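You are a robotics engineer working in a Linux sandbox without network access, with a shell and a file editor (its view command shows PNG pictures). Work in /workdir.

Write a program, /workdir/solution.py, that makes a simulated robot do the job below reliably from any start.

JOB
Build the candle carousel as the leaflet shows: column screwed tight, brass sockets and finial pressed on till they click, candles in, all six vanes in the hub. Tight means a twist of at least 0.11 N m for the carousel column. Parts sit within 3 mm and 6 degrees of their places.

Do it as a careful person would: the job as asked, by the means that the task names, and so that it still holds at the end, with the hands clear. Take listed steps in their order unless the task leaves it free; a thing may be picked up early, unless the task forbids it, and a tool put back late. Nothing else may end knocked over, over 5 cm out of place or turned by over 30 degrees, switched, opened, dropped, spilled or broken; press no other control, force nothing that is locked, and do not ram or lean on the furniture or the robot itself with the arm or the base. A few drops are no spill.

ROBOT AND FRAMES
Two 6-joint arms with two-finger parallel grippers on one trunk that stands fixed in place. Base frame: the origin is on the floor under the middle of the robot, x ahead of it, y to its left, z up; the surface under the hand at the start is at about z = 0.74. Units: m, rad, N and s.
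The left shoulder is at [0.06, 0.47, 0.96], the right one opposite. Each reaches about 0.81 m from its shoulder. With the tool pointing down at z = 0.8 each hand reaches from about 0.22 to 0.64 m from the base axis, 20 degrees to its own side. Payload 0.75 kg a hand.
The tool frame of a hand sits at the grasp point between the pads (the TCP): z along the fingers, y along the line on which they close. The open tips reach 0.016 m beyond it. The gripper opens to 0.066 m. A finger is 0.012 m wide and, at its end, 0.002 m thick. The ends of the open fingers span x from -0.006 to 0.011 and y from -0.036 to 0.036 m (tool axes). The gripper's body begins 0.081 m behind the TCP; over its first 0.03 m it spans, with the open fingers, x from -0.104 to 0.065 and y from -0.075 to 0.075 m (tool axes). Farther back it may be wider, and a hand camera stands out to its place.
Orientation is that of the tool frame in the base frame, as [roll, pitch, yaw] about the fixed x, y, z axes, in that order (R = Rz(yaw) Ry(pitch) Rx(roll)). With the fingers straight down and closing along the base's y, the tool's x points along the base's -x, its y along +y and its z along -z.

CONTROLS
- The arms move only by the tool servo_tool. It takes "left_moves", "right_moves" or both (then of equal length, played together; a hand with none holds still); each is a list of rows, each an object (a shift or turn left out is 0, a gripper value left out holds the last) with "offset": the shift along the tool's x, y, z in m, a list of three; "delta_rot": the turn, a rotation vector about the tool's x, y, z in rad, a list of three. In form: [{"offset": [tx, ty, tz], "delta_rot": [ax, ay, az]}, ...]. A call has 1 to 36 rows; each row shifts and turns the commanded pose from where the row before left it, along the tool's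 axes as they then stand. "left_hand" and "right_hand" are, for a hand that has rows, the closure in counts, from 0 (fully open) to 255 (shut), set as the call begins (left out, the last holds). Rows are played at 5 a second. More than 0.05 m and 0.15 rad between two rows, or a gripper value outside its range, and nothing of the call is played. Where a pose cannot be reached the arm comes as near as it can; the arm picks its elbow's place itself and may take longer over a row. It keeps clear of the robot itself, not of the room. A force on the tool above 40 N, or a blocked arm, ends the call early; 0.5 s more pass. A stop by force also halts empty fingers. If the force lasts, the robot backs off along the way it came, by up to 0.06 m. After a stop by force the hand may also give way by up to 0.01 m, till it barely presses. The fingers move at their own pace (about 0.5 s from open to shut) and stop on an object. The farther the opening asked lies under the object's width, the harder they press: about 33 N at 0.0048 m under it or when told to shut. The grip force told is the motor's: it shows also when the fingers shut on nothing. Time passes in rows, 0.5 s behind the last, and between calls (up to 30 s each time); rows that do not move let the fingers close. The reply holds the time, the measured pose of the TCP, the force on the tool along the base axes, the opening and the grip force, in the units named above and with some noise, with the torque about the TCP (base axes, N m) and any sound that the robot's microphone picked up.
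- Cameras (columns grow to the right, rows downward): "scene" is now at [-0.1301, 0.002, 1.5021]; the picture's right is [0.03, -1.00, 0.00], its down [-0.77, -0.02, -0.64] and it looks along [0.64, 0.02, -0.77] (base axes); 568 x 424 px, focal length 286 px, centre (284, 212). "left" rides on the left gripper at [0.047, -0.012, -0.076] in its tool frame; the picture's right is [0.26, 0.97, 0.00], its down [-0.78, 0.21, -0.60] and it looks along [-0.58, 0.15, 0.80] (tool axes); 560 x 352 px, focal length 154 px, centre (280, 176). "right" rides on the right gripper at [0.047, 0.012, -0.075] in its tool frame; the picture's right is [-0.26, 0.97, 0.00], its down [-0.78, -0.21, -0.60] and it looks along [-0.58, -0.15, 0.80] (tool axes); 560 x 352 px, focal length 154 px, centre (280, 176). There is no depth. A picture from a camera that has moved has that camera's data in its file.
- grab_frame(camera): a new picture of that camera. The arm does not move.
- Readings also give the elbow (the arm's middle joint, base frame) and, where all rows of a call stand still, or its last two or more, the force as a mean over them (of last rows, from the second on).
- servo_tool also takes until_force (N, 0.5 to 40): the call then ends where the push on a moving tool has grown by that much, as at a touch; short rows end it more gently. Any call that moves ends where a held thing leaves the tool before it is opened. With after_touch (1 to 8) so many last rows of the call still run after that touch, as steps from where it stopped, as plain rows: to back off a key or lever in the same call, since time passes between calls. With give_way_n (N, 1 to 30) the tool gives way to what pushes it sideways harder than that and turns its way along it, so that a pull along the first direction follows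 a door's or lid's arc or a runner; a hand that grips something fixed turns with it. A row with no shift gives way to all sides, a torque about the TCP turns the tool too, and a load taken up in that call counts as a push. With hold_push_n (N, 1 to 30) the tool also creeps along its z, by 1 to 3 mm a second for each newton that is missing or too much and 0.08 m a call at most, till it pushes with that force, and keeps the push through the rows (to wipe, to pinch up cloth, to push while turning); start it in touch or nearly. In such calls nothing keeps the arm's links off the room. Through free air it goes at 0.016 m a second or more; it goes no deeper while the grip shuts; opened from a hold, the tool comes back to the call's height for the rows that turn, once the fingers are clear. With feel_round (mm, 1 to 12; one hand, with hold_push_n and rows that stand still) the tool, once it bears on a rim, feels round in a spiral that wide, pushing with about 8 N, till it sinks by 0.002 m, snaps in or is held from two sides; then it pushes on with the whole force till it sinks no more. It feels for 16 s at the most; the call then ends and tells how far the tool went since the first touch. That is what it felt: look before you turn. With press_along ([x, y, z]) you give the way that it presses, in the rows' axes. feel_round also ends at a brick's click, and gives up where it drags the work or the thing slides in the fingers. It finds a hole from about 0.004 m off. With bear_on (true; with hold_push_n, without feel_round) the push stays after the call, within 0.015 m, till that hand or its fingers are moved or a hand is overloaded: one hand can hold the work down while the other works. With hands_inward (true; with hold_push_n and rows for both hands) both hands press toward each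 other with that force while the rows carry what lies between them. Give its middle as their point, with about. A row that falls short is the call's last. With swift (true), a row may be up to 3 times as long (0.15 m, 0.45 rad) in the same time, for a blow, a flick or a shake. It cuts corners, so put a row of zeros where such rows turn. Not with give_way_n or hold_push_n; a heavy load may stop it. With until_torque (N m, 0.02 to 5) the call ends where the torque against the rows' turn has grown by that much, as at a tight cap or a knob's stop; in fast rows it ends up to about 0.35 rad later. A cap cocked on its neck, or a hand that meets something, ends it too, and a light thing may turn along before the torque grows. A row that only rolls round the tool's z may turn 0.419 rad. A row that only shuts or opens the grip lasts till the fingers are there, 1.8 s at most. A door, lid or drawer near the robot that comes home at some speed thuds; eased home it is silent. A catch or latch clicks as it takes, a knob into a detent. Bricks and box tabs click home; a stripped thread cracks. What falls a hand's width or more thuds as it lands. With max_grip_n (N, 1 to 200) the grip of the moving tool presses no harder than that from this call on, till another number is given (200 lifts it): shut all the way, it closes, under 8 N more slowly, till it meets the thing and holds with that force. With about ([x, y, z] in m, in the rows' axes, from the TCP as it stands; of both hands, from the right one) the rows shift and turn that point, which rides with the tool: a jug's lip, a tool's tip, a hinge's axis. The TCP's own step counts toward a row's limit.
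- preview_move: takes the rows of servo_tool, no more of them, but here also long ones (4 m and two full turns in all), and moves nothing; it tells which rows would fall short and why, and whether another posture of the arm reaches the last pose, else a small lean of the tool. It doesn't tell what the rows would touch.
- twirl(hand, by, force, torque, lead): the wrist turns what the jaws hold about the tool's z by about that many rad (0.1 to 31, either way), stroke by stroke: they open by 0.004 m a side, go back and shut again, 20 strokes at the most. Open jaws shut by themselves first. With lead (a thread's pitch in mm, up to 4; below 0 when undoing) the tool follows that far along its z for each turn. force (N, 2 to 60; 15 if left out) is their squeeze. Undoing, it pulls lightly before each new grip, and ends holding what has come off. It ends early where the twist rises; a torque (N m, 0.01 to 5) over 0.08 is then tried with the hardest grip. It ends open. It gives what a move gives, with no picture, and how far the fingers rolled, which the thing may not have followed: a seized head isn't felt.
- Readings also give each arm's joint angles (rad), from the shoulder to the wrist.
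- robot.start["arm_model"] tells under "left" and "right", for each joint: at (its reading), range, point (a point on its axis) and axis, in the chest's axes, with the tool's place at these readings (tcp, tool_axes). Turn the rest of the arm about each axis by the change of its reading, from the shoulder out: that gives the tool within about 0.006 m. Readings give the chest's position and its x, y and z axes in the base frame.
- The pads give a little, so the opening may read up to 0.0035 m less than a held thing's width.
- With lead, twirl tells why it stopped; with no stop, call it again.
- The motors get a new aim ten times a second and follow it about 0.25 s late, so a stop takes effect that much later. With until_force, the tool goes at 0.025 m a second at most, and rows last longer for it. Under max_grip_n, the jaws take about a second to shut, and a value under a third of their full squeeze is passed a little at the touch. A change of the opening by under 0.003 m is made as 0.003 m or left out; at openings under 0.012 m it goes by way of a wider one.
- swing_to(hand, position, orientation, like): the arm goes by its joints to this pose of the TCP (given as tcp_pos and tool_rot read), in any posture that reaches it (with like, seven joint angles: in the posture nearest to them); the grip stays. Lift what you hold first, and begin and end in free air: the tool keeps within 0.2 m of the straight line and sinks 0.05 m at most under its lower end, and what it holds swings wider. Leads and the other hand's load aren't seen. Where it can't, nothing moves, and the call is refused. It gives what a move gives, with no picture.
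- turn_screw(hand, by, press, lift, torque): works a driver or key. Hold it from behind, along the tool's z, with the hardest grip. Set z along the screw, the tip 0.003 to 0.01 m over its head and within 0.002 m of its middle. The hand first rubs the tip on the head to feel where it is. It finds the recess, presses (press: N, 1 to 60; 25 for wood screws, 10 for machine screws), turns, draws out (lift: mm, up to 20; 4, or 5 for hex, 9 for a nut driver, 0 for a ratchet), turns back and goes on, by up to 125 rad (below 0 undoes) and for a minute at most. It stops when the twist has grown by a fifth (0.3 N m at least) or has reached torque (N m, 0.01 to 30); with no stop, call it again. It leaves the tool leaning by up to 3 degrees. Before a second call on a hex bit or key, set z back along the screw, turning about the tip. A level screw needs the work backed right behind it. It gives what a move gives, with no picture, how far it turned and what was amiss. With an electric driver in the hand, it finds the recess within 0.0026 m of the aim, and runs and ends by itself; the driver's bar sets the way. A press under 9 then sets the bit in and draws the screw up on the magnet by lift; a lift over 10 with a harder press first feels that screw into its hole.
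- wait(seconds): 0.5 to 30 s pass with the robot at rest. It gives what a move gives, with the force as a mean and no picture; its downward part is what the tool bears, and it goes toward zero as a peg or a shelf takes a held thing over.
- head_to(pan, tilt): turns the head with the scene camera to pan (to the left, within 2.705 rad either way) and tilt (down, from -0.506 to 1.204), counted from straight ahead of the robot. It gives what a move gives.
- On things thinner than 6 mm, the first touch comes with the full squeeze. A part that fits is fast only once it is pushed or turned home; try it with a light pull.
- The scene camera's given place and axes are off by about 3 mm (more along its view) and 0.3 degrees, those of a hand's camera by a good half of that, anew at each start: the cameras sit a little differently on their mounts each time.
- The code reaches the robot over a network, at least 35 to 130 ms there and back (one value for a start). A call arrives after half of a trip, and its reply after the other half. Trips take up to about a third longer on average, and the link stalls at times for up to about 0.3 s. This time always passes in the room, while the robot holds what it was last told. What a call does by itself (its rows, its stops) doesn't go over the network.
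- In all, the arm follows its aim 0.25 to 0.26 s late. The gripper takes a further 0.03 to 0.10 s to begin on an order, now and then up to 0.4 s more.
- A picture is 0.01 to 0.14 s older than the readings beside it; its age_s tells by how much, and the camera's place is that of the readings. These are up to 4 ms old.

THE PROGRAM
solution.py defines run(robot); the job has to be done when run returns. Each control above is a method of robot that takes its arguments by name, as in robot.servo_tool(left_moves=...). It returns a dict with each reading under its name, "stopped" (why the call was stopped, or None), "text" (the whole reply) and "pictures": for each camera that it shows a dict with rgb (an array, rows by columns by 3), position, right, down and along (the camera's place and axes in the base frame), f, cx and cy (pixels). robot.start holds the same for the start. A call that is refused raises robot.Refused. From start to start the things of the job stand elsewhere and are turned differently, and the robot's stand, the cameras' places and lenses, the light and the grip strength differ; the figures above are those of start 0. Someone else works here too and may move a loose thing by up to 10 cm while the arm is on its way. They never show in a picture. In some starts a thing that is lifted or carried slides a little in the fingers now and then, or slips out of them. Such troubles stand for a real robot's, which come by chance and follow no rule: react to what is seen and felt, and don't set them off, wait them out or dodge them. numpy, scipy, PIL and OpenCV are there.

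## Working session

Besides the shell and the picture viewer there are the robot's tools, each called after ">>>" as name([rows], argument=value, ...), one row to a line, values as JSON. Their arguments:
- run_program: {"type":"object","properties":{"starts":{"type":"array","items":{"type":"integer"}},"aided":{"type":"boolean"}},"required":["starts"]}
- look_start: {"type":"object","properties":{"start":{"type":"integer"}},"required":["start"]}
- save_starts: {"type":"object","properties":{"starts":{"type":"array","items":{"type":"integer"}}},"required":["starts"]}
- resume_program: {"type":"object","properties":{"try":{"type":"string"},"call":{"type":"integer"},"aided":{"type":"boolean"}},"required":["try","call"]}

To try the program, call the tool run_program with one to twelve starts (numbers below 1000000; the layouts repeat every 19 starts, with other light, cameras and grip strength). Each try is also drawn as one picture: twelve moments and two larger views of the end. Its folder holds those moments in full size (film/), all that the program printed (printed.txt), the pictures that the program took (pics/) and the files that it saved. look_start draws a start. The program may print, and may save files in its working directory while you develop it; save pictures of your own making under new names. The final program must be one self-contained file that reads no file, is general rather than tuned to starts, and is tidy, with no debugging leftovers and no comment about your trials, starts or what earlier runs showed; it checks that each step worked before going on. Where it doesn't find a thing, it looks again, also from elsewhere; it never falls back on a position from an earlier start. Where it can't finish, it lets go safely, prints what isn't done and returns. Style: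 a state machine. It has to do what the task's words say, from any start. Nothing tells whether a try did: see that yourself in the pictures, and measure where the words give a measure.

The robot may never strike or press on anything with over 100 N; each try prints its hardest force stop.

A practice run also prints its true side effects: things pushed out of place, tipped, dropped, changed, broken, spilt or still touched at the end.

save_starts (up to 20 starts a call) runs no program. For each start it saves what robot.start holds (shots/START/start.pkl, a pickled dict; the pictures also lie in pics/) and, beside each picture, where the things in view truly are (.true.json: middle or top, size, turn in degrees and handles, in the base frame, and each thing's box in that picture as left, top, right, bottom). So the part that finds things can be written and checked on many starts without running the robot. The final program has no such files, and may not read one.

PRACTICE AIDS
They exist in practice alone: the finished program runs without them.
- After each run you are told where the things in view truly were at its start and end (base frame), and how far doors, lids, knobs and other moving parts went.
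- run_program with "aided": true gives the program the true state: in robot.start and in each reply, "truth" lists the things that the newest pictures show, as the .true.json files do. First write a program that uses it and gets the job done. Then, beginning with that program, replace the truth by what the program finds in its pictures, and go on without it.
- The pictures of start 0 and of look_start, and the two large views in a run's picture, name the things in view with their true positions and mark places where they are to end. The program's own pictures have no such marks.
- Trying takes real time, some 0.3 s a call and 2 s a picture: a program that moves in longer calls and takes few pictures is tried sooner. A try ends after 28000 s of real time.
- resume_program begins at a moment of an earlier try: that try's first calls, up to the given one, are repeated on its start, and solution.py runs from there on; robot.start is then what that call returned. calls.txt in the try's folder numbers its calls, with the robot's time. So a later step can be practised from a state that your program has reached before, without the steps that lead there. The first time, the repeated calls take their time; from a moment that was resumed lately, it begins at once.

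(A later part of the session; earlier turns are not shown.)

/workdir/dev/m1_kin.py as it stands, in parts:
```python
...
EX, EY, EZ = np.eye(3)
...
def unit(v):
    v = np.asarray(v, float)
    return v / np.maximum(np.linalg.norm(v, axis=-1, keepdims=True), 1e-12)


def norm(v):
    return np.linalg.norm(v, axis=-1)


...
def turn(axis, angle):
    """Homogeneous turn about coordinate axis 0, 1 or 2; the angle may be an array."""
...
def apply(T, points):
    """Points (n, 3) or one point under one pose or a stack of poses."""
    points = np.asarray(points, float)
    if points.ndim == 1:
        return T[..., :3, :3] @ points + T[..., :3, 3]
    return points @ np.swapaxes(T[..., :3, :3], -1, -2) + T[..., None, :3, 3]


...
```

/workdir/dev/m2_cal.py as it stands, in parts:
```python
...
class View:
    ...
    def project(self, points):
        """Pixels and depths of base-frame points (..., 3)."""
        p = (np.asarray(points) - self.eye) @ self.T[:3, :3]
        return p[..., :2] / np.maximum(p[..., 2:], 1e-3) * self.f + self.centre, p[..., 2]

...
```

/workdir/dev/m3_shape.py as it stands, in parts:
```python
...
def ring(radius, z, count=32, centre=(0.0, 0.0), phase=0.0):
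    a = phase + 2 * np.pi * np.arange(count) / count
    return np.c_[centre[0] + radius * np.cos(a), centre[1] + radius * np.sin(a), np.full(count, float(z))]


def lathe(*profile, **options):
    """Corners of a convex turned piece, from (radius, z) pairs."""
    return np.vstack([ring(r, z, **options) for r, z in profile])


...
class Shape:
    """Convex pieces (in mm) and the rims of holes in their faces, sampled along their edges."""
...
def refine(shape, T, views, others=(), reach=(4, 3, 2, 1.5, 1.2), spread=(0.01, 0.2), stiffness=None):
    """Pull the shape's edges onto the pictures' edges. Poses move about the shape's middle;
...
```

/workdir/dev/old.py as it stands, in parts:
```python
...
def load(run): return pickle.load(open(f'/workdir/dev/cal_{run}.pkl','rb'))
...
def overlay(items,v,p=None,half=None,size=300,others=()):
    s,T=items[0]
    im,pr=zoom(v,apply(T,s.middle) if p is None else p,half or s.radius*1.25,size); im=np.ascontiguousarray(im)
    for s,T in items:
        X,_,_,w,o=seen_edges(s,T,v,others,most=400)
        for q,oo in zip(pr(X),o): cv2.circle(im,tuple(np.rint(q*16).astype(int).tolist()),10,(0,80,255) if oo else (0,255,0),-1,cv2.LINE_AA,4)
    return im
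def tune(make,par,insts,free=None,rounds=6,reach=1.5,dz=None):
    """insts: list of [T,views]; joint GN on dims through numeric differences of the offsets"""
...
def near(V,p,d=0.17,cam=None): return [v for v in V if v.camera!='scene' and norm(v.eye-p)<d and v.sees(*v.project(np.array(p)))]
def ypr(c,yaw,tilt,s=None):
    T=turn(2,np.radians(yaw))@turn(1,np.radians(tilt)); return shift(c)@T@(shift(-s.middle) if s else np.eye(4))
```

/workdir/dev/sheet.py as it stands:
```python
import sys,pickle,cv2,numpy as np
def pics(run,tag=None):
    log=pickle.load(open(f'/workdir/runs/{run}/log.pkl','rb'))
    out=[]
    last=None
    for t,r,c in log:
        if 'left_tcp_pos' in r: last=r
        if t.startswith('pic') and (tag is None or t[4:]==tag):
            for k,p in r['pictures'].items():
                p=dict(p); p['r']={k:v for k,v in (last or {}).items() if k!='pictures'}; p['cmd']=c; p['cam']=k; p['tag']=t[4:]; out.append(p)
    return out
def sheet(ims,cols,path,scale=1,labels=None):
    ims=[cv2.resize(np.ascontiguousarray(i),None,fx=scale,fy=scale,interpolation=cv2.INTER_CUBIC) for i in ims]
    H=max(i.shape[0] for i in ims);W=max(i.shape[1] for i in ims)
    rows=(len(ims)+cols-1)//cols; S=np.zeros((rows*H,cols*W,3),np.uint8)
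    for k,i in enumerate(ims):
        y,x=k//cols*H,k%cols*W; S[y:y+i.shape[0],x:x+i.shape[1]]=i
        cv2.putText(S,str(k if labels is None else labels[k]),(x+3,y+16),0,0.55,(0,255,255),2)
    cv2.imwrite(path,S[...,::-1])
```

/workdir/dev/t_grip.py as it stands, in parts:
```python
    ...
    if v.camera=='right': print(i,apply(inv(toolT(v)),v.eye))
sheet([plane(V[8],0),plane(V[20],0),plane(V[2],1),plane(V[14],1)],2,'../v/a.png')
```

View /workdir/v/a.png

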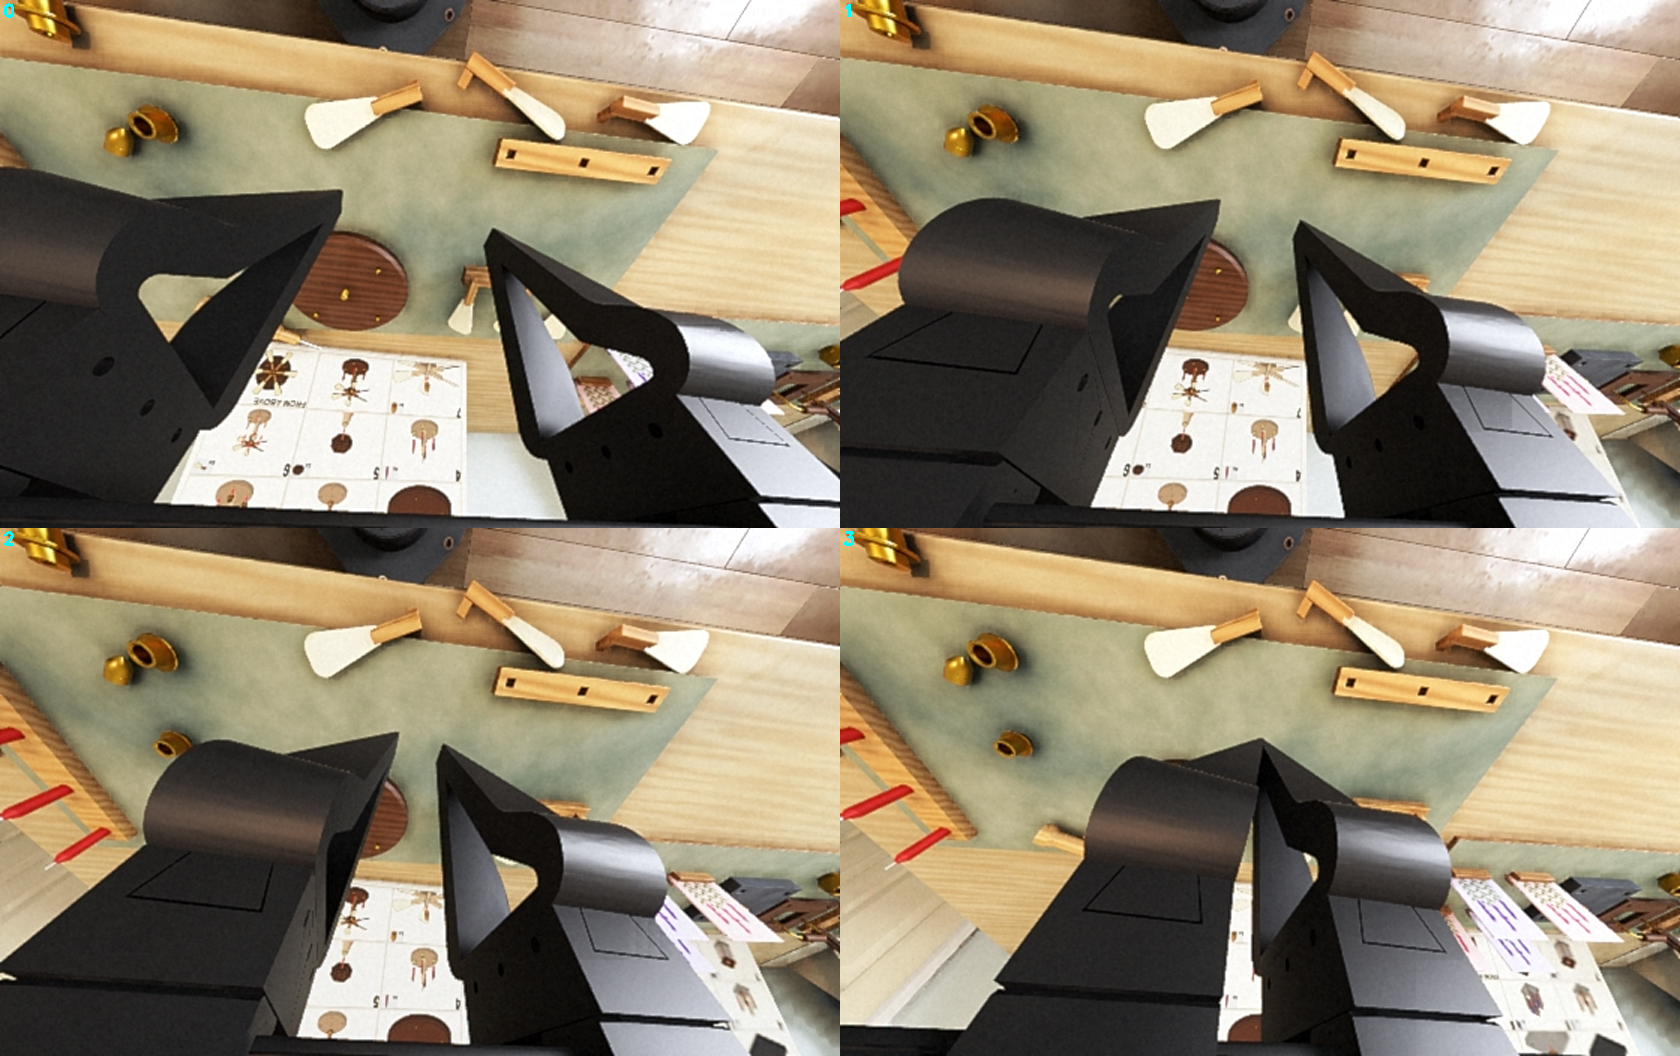

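View /workdir/v/b.png

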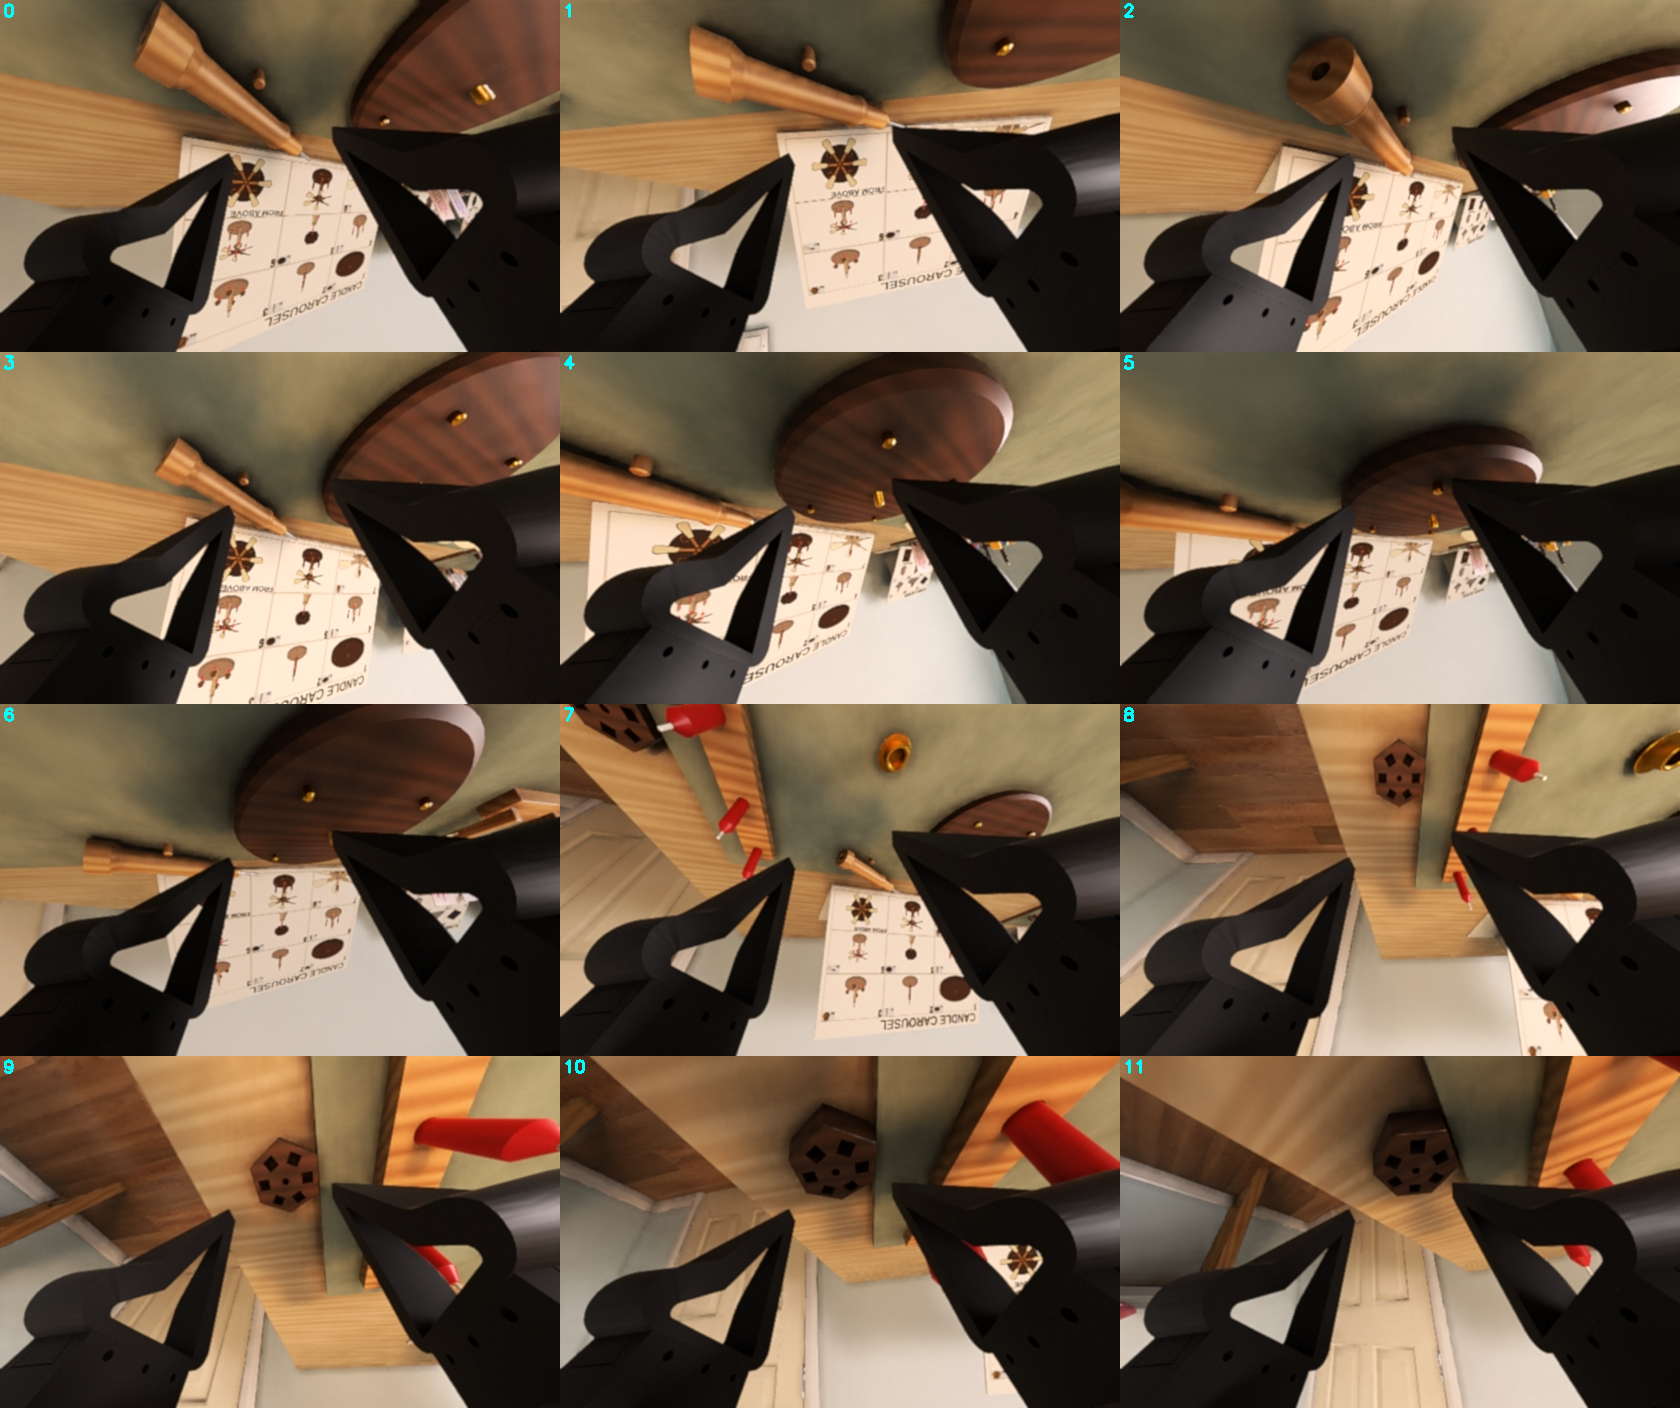

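```bash
cd /workdir/dev; cat > t_dim2.py <<'E'
from old import *
import json
rig,V=load('008_start12'); rig2,V2=load('004_start15'); _,V7=load('007_start12')
for s in (12,15):
    for t in json.load(open(f'/workdir/shots/{s}/pics/000_scene.true.json')) if True else []:
        print(s,t) if any(k in str(t) for k in ('column','hub','foot')) else None
print([(t,[i for i,v in enumerate(V2) if v.tag==t]) for t in dict.fromkeys(v.tag for v in V2)])
sheet([v.rgb for v in V2 if v.tag in('col','hub','foot')][:15],3,'../v/b.png',1)
E
ls /workdir/shots/12/pics; python t_dim2.py
```

```text
000_left.json
000_left.png
000_left.true.json
000_right.json
000_right.png
000_right.true.json
000_scene.json
000_scene.png
000_scene.true.json
[('', [0]), ('leaf', [1, 2, 3, 4, 5, 6, 7, 8, 9]), ('foot', [10, 11, 12, 13, 14, 15]), ('vane17', [16, 17, 18, 19, 20, 21, 22, 23, 24, 25]), ('vane31', [26, 27, 28, 29, 30, 31, 32, 33, 34, 35]), ('vanerack', [36, 37, 38, 39, 40, 41, 42, 43, 44, 45]), ('col', [46, 47, 48]), ('hub', [49, 50, 51, 52, 53, 54]), ('socket', [55, 56, 57, 58, 59, 60])]
```

View /workdir/v/b.png

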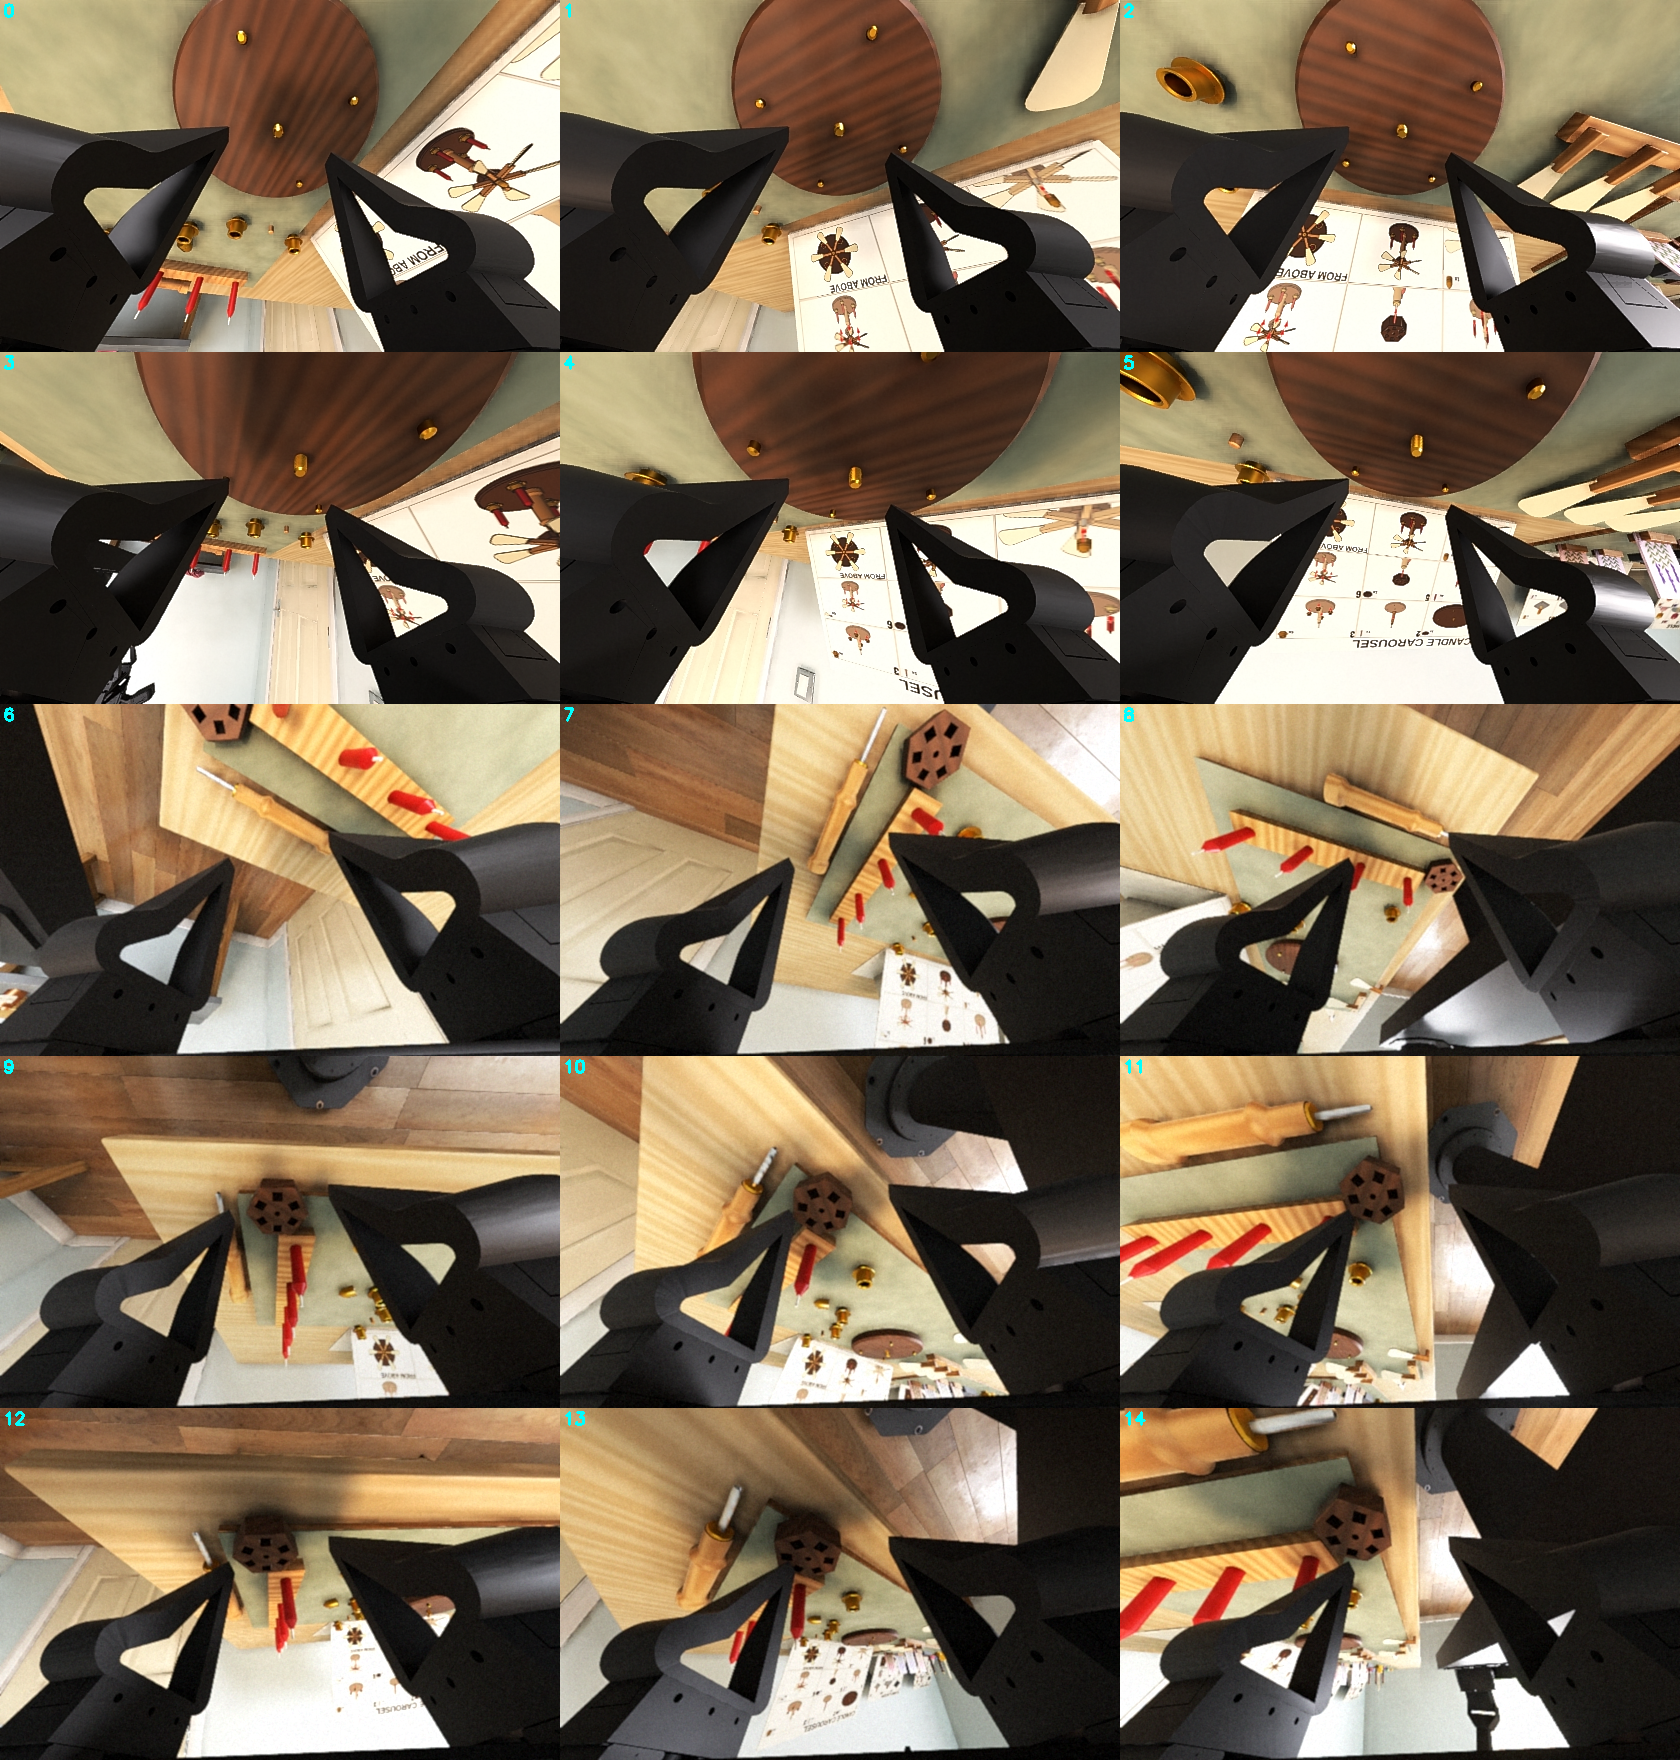

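```bash
cd /workdir/dev; cat > t_dim2.py <<'E'
from old import *
import json
rig,V=load('008_start12'); rig2,V2=load('004_start15'); _,V7=load('007_start12')
for s in (12,15):
    d=json.load(open(f'/workdir/shots/{s}/pics/000_scene.true.json'))
    for t in (d if isinstance(d,list) else d['things']):
        print(s,t) if any(k in str(t) for k in ('column','hub','foot')) else None
E
python t_dim2.py; head -c 600 /workdir/shots/12/pics/000_scene.true.json
```

```text
12 {'name': 'carousel foot', 'centre': [0.553, 0.03, 0.766], 'size': [0.17, 0.17, 0.03], 'yaw': -90.0, 'tilt': 0, 'foot_top_z': [0.751, 0.781], 'box': [226, 164, 270, 199]}
12 {'name': 'chime candle', 'centre': [0.393, -0.3, 0.79], 'size': [0.013, 0.013, 0.079], 'yaw': -90.0, 'tilt': 0, 'foot_top_z': [0.751, 0.83], 'box': [341, 190, 347, 203]}
12 {'name': 'chime candle', 'centre': [0.463, -0.3, 0.79], 'size': [0.013, 0.013, 0.079], 'yaw': -90.0, 'tilt': 0, 'foot_top_z': [0.751, 0.83], 'box': [336, 176, 342, 189]}
12 {'name': 'chime candle', 'centre': [0.533, -0.3, 0.79], 'size': [0.013, 0.013, 0.079], 'yaw': -90.0, 'tilt': 0, 'foot_top_z': [0.751, 0.83], 'box': [331, 162, 337, 175]}
12 {'name': 'chime candle', 'centre': [0.603, -0.3, 0.79], 'size': [0.013, 0.013, 0.079], 'yaw': -90.0, 'tilt': 0, 'foot_top_z': [0.751, 0.83], 'box': [327, 150, 332, 163]}
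12 {'name': 'fan hub', 'centre': [0.477, -0.386, 0.75], 'size': [0.048, 0.055, 0.02], 'yaw': -151.0, 'tilt': 0, 'foot_top_z': [0.74, 0.76], 'box': [350, 178, 365, 192]}
12 {'name': 'fan vane', 'centre': [0.32, 0.337, 0.747], 'size': [0.108, 0.034, 0.03], 'yaw': 87.0, 'tilt': 37, 'foot_top_z': [0.717, 0.776], 'box': [143, 241, 178, 253]}
12 {'name': 'fan vane', 'centre': [0.342, 0.057, 0.753], 'size': [0.108, 0.034, 0.03], 'yaw': -67.0, 'tilt': 17, 'foot_top_z': [0.731, 0.775], 'box': [229, 217, 260, 238]}
12 {'name': 'fan vane', 'centre': [0.323, 0.194, 0.751], 'size': [0.108, 0.034, 0.03], 'yaw': 67.0, 'tilt': 85, 'foot_top_z': [0.727, 0.775], 'box': [187, 231, 221, 246]}
12 {'name': 'fan vane', 'centre': [0.568, 0.35, 0.764], 'size': [0.108, 0.034, 0.03], 'yaw': 0.0, 'tilt': 3, 'foot_top_z': [0.746, 0.782], 'box': [159, 174, 170, 197]}
12 {'name': 'fan vane', 'centre': [0.568, 0.275, 0.764], 'size': [0.108, 0.034, 0.03], 'yaw': 0.0, 'tilt': 3, 'foot_top_z': [0.746, 0.782], 'box': [179, 172, 189, 195]}
12 {'name': 'fan vane', 'centre': [0.568, 0.2, 0.764], 'size': [0.108, 0.034, 0.03], 'yaw': 0.0, 'tilt': 3, 'foot_top_z': [0.746, 0.782], 'box': [199, 170, 208, 192]}
12 {'name': 'carousel column', 'centre': [0.646, -0.098, 0.764], 'size': [0.03, 0.03, 0.181], 'yaw': 142.0, 'tilt': 91, 'foot_top_z': [0.746, 0.783], 'box': [265, 155, 300, 169]}
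12 {'name': 'candle socket', 'centre': [0.308, -0.178, 0.753], 'size': [0.03, 0.03, 0.025], 'yaw': 88.0, 'tilt': 109, 'foot_top_z': [0.732, 0.774], 'box': [310, 224, 318, 232]}
12 {'name': 'candle socket', 'centre': [0.463, -0.15, 0.763], 'size': [0.03, 0.03, 0.025], 'yaw': 47.0, 'tilt': 0, 'foot_top_z': [0.751, 0.776], 'box': [294, 188, 302, 196]}
12 {'name': 'candle socket', 'centre': [0.373, -0.125, 0.763], 'size': [0.03, 0.03, 0.025], 'yaw': 177.0, 'tilt': 0, 'foot_top_z': [0.751, 0.776], 'box': [292, 208, 300, 217]}
15 {'name': 'carousel foot', 'centre': [0.503, 0.18, 0.766], 'size': [0.17, 0.17, 0.03], 'yaw': -90.0, 'tilt': 0, 'foot_top_z': [0.751, 0.781], 'box': [231, 189, 279, 227]}
15 {'name': 'chime candle', 'centre': [0.343, -0.15, 0.79], 'size': [0.013, 0.013, 0.079], 'yaw': -90.0, 'tilt': 0, 'foot_top_z': [0.751, 0.83], 'box': [347, 239, 355, 252]}
15 {'name': 'chime candle', 'centre': [0.413, -0.15, 0.79], 'size': [0.013, 0.013, 0.079], 'yaw': -90.0, 'tilt': 0, 'foot_top_z': [0.751, 0.83], 'box': [346, 221, 353, 234]}
15 {'name': 'chime candle', 'centre': [0.483, -0.15, 0.79], 'size': [0.013, 0.013, 0.079], 'yaw': -90.0, 'tilt': 0, 'foot_top_z': [0.751, 0.83], 'box': [345, 204, 352, 218]}
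15 {'name': 'chime candle', 'centre': [0.553, -0.15, 0.79], 'size': [0.013, 0.013, 0.079], 'yaw': -90.0, 'tilt': 0, 'foot_top_z': [0.751, 0.83], 'box': [344, 189, 350, 203]}
15 {'name': 'fan hub', 'centre': [0.296, -0.171, 0.761], 'size': [0.048, 0.055, 0.02], 'yaw': 1.0, 'tilt': 0, 'foot_top_z': [0.751, 0.771], 'box': [348, 257, 367, 274]}
15 {'name': 'fan vane', 'centre': [0.394, 0.637, 0.746], 'size': [0.108, 0.034, 0.03], 'yaw': -77.0, 'tilt': 31, 'foot_top_z': [0.716, 0.776], 'box': [105, 218, 140, 227]}
15 {'name': 'fan vane', 'centre': [0.363, 0.425, 0.764], 'size': [0.108, 0.034, 0.03], 'yaw': 0.0, 'tilt': 3, 'foot_top_z': [0.746, 0.782], 'box': [168, 218, 186, 245]}
15 {'name': 'fan vane', 'centre': [0.313, 0.268, 0.753], 'size': [0.108, 0.034, 0.03], 'yaw': -23.0, 'tilt': 17, 'foot_top_z': [0.731, 0.775], 'box': [205, 236, 231, 266]}
15 {'name': 'fan vane', 'centre': [0.518, 0.5, 0.764], 'size': [0.108, 0.034, 0.03], 'yaw': 0.0, 'tilt': 3, 'foot_top_z': [0.746, 0.782], 'box': [164, 185, 180, 208]}
15 {'name': 'fan vane', 'centre': [0.518, 0.425, 0.764], 'size': [0.108, 0.034, 0.03], 'yaw': 0.0, 'tilt': 3, 'foot_top_z': [0.746, 0.782], 'box': [184, 186, 199, 209]}
15 {'name': 'fan vane', 'centre': [0.518, 0.35, 0.764], 'size': [0.108, 0.034, 0.03], 'yaw': 0.0, 'tilt': 3, 'foot_top_z': [0.746, 0.782], 'box': [204, 188, 218, 211]}
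15 {'name': 'carousel column', 'centre': [0.376, -0.228, 0.753], 'size': [0.03, 0.03, 0.181], 'yaw': -93.0, 'tilt': 91, 'foot_top_z': [0.732, 0.775], 'box': [366, 221, 377, 271]}
15 {'name': 'candle socket', 'centre': [0.602, 0.018, 0.763], 'size': [0.03, 0.03, 0.025], 'yaw': 125.0, 'tilt': 0, 'foot_top_z': [0.751, 0.776], 'box': [297, 186, 305, 194]}
15 {'name': 'candle socket', 'centre': [0.507, 0.026, 0.763], 'size': [0.03, 0.03, 0.025], 'yaw': -51.0, 'tilt': 0, 'foot_top_z': [0.751, 0.776], 'box': [293, 204, 302, 212]}
15 {'name': 'candle socket', 'centre': [0.445, -0.011, 0.763], 'size': [0.03, 0.03, 0.025], 'yaw': 20.0, 'tilt': 0, 'foot_top_z': [0.751, 0.776], 'box': [303, 218, 311, 227]}
{"time_s": 0.0, "things": [{"name": "carousel foot", "centre": [0.553, 0.03, 0.766], "size": [0.17, 0.17, 0.03], "yaw": -90.0, "tilt": 0, "foot_top_z": [0.751, 0.781], "box": [226, 164, 270, 199]}, {"name": "chime candle", "centre": [0.393, -0.3, 0.79], "size": [0.013, 0.013, 0.079], "yaw": -90.0, "tilt": 0, "foot_top_z": [0.751, 0.83], "box": [341, 190, 347, 203]}, {"name": "chime candle", "centre": [0.463, -0.3, 0.79], "size": [0.013, 0.013, 0.079], "yaw": -90.0, "tilt": 0, "foot_top_z": [0.751, 0.83], "box": [336, 176, 342, 189]}, {"name": "chime candle", "centre": [0.533, -0.3, 0.79], "siz
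```

```bash
cd /workdir/dev; cat > t_dim2.py <<'E'
from old import *
rig,V=load('008_start12'); rig2,V2=load('004_start15'); _,V7=load('007_start12')
def column(rb,hb,rs,hs,rt,hc0,rc,hc1,hc2,rn,hn,rw,hw,rd,h,rh):
    return Shape([lathe((rb,0),(rb,hb),(rs,hs)),lathe((rs,hs),(rt,hc0)),lathe((rt,hc0),(rc,hc1),(rn,hc2)),lathe((rn,hc2),(rn,hn)),lathe((rw,hn),(rw,hw)),lathe((rd,hw),(rd,h),count=16)],[(ring(rh,0,16),-EZ)],spacing=2.0)
par=dict(rb=15,hb=15,rs=11,hs=25,rt=10,hc0=115,rc=13,hc1=123,hc2=131,rn=9,hn=147,rw=8,hw=150,rd=2.2,h=181,rh=4)
s=column(**par)
def rect(v,T,sc=7):
    z=T[:3,2]; x=unit(np.cross(z,v.eye-T[:3,3])); 
    Z,X=np.meshgrid(np.arange(-10,195,1/sc),np.arange(-20,20,1/sc)); P=T[:3,3]+(Z[...,None]*z+X[...,None]*x)/1000
    im=cv2.remap(v.rgb,v.project(P)[0].astype(np.float32),None,cv2.INTER_CUBIC)
    for g in range(0,195,10): cv2.line(im,((g+10)*sc,0),((g+10)*sc,im.shape[0]),(0,0,255),1); cv2.putText(im,str(g),((g+10)*sc+1,12),0,0.4,(0,0,255))
    for g in range(-15,20,5): cv2.line(im,(0,(g+20)*sc),(im.shape[1],(g+20)*sc),(0,0,255),1)
    return im
I=[];ims=[]
for VV,c,yaw in((V,[0.643,-0.098,0.764],142),(V2,[0.374,-0.23,0.753],-93)):
    vs=near(VV,c,0.23); F=[refine(s,ypr(c,y,91,s),vs,reach=(8,6,4,3,2,1.5)) for y in (yaw,yaw+90,yaw+180,yaw+270)]; f=max(F,key=lambda f:f.score); print([g.score for g in F],f.T,len(vs)); I.append([f.T,vs])
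    for v in sorted(vs,key=lambda v:norm(v.eye-c)/abs(norm(np.cross(unit(v.eye-c),f.T[:3,2]))))[:3]: ims.append(rect(v,f.T))
sheet(ims,1,'../v/a.png')
pickle.dump(I,open('/tmp/colI.pkl','wb'))
E
python t_dim2.py
```

```text
[np.float64(0.0706948831183091), np.float64(0.16195227052907663), np.float64(0.07351940352882472), np.float64(0.2630160934538986)] [[-0.1073 -0.8255  0.5541  0.5927]
 [ 0.0368  0.5536  0.832  -0.1726]
 [-0.9935  0.1097 -0.029   0.766 ]
 [ 0.      0.      0.      1.    ]] 7
[np.float64(0.07474780727933762), np.float64(0.1683663630866039), np.float64(0.06105460035618762), np.float64(0.29003182925763615)] [[ 0.0212 -0.0199 -0.9996  0.466 ]
 [-0.0595 -0.9981  0.0186 -0.231 ]
 [-0.998   0.0591 -0.0224  0.755 ]
 [ 0.      0.      0.      1.    ]] 8
```

View /workdir/v/a.png

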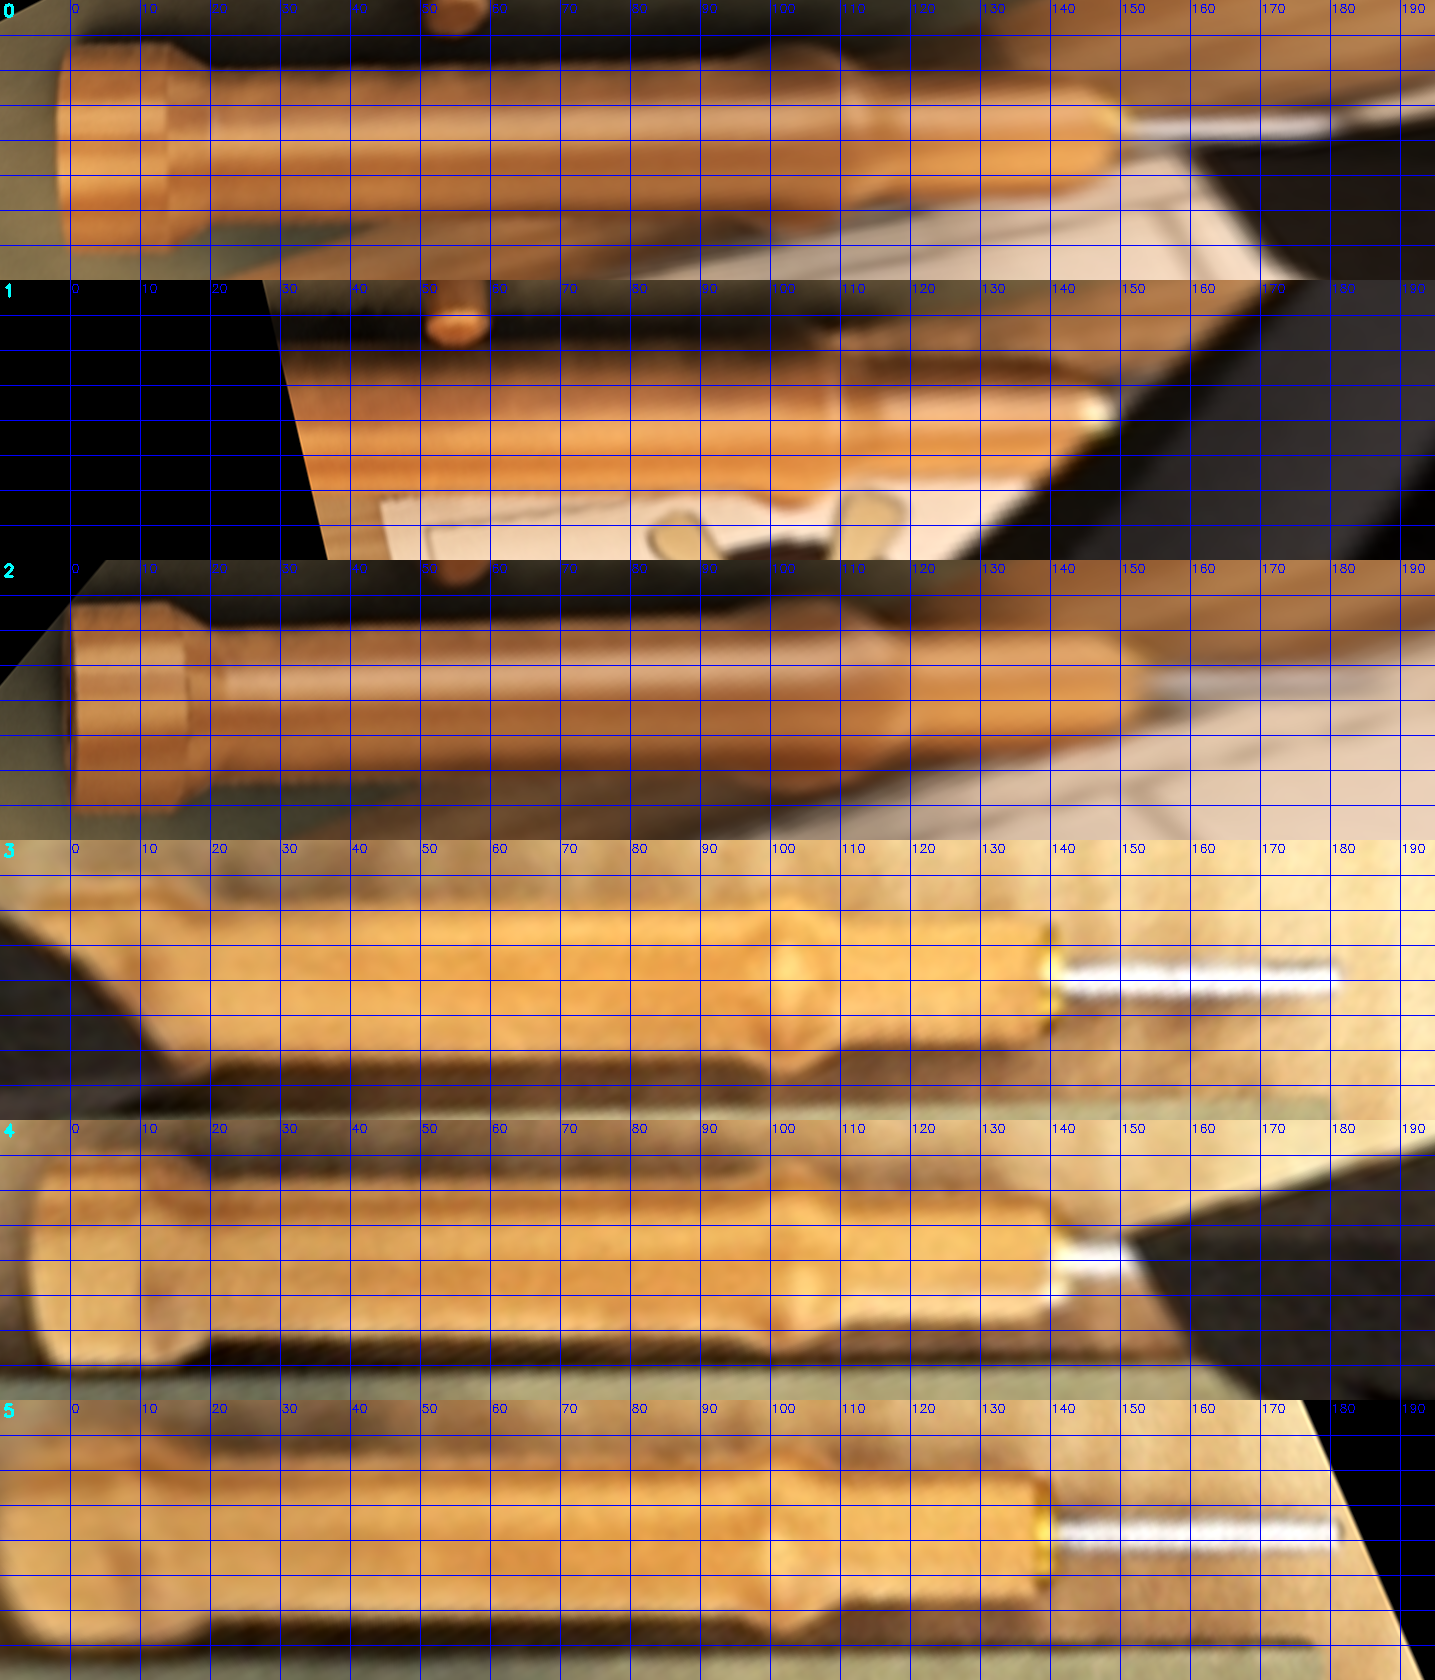

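```bash
cd /workdir/dev; cat > t_dim3.py <<'E'
from old import *
rig,V=load('008_start12'); rig2,V2=load('004_start15'); _,V7=load('007_start12')
def column(rb,hb,rs,hs,hc0,rc,hc1,hc2,rn,hn,rw,hw,rd,h,rh):
    return Shape([lathe((rb,0),(rb,hb),(rs,hs)),lathe((rs,hs),(rs,hc0)),lathe((rs,hc0),(rc,hc1),(rn,hc2)),lathe((rn,hc2),(rn,hn)),lathe((rw,hn),(rw,hw)),lathe((rd,hw),(rd,h),count=16)],[(ring(rh,0,16),-EZ)],spacing=2.0)
par=dict(rb=15,hb=14,rs=11,hs=20,hc0=95,rc=13.5,hc1=102,hc2=110,rn=9,hn=138,rw=8,hw=140,rd=2.3,h=181,rh=4)
I=pickle.load(open('/tmp/colI.pkl','rb'))
par=tune(column,par,I,rounds=3,free=['rb','rs','rc','rn','rw','rd','rh','hw','h'])
def hub(a,h,rr,w,rc,ch):
    R=a/np.cos(np.pi/6); sq=np.array([[1,1,0],[-1,1,0],[-1,-1,0],[1,-1,0]])*w/2+[rr,0,h]
    return Shape([lathe((R,0),(R,h),count=6,phase=np.pi/6)],[(apply(turn(2,k*np.pi/3),sq),EZ) for k in range(6)]+[(ring(rc,h,16),EZ)],spacing=1.0)
par=dict(a=24,h=20,rr=16,w=8,rc=2.7,ch=0); s=hub(**par); I=[]
for VV,c in((V,[0.474,-0.386,0.75]),(V2,[0.294,-0.173,0.761])):
    vs=near(VV,c,0.17); F=[refine(s,ypr(c,y,0,s),vs,reach=(8,6,4,3,2,1.5)) for y in range(0,60,10)]; f=max(F,key=lambda f:f.score); print(f.score,f.T,len(vs)); I.append([f.T,vs])
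par=tune(hub,par,I,rounds=4,free=['a','h','rr','w','rc']); s=hub(**par)
ims=[overlay([(s,T)],v,size=400) for T,vs in I for v in vs[-4:]]
def foot(r,h1,r2,h,rp,pp,hp,rs,hs):
    return Shape([lathe((r,0),(r,h1),(r2,h),count=96),lathe((rs,h),(rs,hs-1.2),(rs-1.2,hs),count=16)]+[lathe((rp,h),(rp,hp-1),(rp-1,hp),count=16,centre=pp*np.array([np.cos(a),np.sin(a)])) for a in np.pi/4+np.arange(4)*np.pi/2],spacing=1.0)
par=dict(r=85,h1=13,r2=81,h=18,rp=3,pp=58,hp=24,rs=3.8,hs=30); s=foot(**par); I=[]
for VV,c in((V,[0.550,0.03,0.766]),(V2,[0.501,0.178,0.766])):
    vs=near(VV,c,0.19); f=refine(s,ypr(c,0,0,s),vs,reach=(8,6,4,3,2,1.5)); print(f.score,f.T,len(vs)); I.append([f.T,vs])
par=tune(foot,par,I,rounds=3,free=['r','h1','r2','h']); s=foot(**par)
for T,vs in I:
    print(T)
    ims+=[overlay([(s,T)],v,size=400) for v in vs[-2:]]
    for p in ([0,0,0.024],[-0.041,-0.041,0.02]):
        P=apply(T,np.array(p)); ims+=[overlay([(s,T)],v,P,0.012,size=400) for v in sorted(near(vs,P,0.2),key=lambda v:norm(v.eye-P))[:2]]
pickle.dump(I,open('/tmp/footI.pkl','wb'))
sheet(ims,4,'../v/a.png')
E
python t_dim3.py
```

```text
0.453 {'rb': 14.91, 'hb': 14.0, 'rs': 11.02, 'hs': 20.0, 'hc0': 95.0, 'rc': 13.65, 'hc1': 102.0, 'hc2': 110.0, 'rn': 8.81, 'hn': 138.0, 'rw': 7.95, 'hw': 140.02, 'rd': 2.2, 'h': 180.2, 'rh': 3.2}
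0.454 {'rb': 14.93, 'hb': 14.0, 'rs': 11.02, 'hs': 20.0, 'hc0': 95.0, 'rc': 13.66, 'hc1': 102.0, 'hc2': 110.0, 'rn': 8.77, 'hn': 138.0, 'rw': 7.9, 'hw': 140.09, 'rd': 2.18, 'h': 179.98, 'rh': 2.8}
0.459 {'rb': 15.0, 'hb': 14.0, 'rs': 11.02, 'hs': 20.0, 'hc0': 95.0, 'rc': 13.69, 'hc1': 102.0, 'hc2': 110.0, 'rn': 9.01, 'hn': 138.0, 'rw': 8.08, 'hw': 140.0, 'rd': 2.24, 'h': 179.96, 'rh': 2.4}
0.5906578003441073 [[ 0.8744 -0.4852  0.0038  0.4747]
 [ 0.4852  0.8744 -0.0024 -0.3857]
 [-0.0021  0.004   1.      0.7384]
 [ 0.      0.      0.      1.    ]] 3
0.6129976785750328 [[ 0.9998 -0.0159 -0.0083  0.2954]
 [ 0.0158  0.9999 -0.0048 -0.1725]
 [ 0.0084  0.0047  1.      0.7509]
 [ 0.      0.      0.      1.    ]] 3
0.63 {'a': 23.88, 'h': 20.0, 'rr': 16.28, 'w': 7.76, 'rc': 1.9, 'ch': 0.0}
0.642 {'a': 23.84, 'h': 19.98, 'rr': 16.32, 'w': 7.76, 'rc': 2.01, 'ch': 0.0}
0.647 {'a': 23.82, 'h': 19.96, 'rr': 16.34, 'w': 7.8, 'rc': 2.18, 'ch': 0.0}
0.646 {'a': 23.81, 'h': 19.94, 'rr': 16.35, 'w': 7.8, 'rc': 2.16, 'ch': 0.0}
0.4339812675792211 [[ 0.9999  0.0051  0.0086  0.5497]
 [-0.0052  1.      0.0054  0.0311]
 [-0.0086 -0.0054  0.9999  0.7499]
 [ 0.      0.      0.      1.    ]] 2
0.5404578535496509 [[ 0.9999  0.0119  0.0024  0.5008]
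 [-0.0119  0.9999 -0.001   0.1795]
 [-0.0025  0.001   1.      0.7504]
 [ 0.      0.      0.      1.    ]] 12
0.519 {'r': 85.08, 'h1': 13.5, 'r2': 80.81, 'h': 17.93, 'rp': 3.0, 'pp': 58.0, 'hp': 24.0, 'rs': 3.8, 'hs': 30.0}
0.53 {'r': 85.01, 'h1': 13.56, 'r2': 80.78, 'h': 17.89, 'rp': 3.0, 'pp': 58.0, 'hp': 24.0, 'rs': 3.8, 'hs': 30.0}
0.535 {'r': 85.0, 'h1': 13.59, 'r2': 80.82, 'h': 17.82, 'rp': 3.0, 'pp': 58.0, 'hp': 24.0, 'rs': 3.8, 'hs': 30.0}
[[ 0.9999  0.0124  0.0096  0.5496]
 [-0.0125  0.9999  0.004   0.0311]
 [-0.0095 -0.0041  0.9999  0.7501]
 [ 0.      0.      0.      1.    ]]
[[ 1.      0.0059  0.0011  0.5009]
 [-0.0059  1.      0.0005  0.1796]
 [-0.0011 -0.0005  1.      0.7504]
 [ 0.      0.      0.      1.    ]]
```

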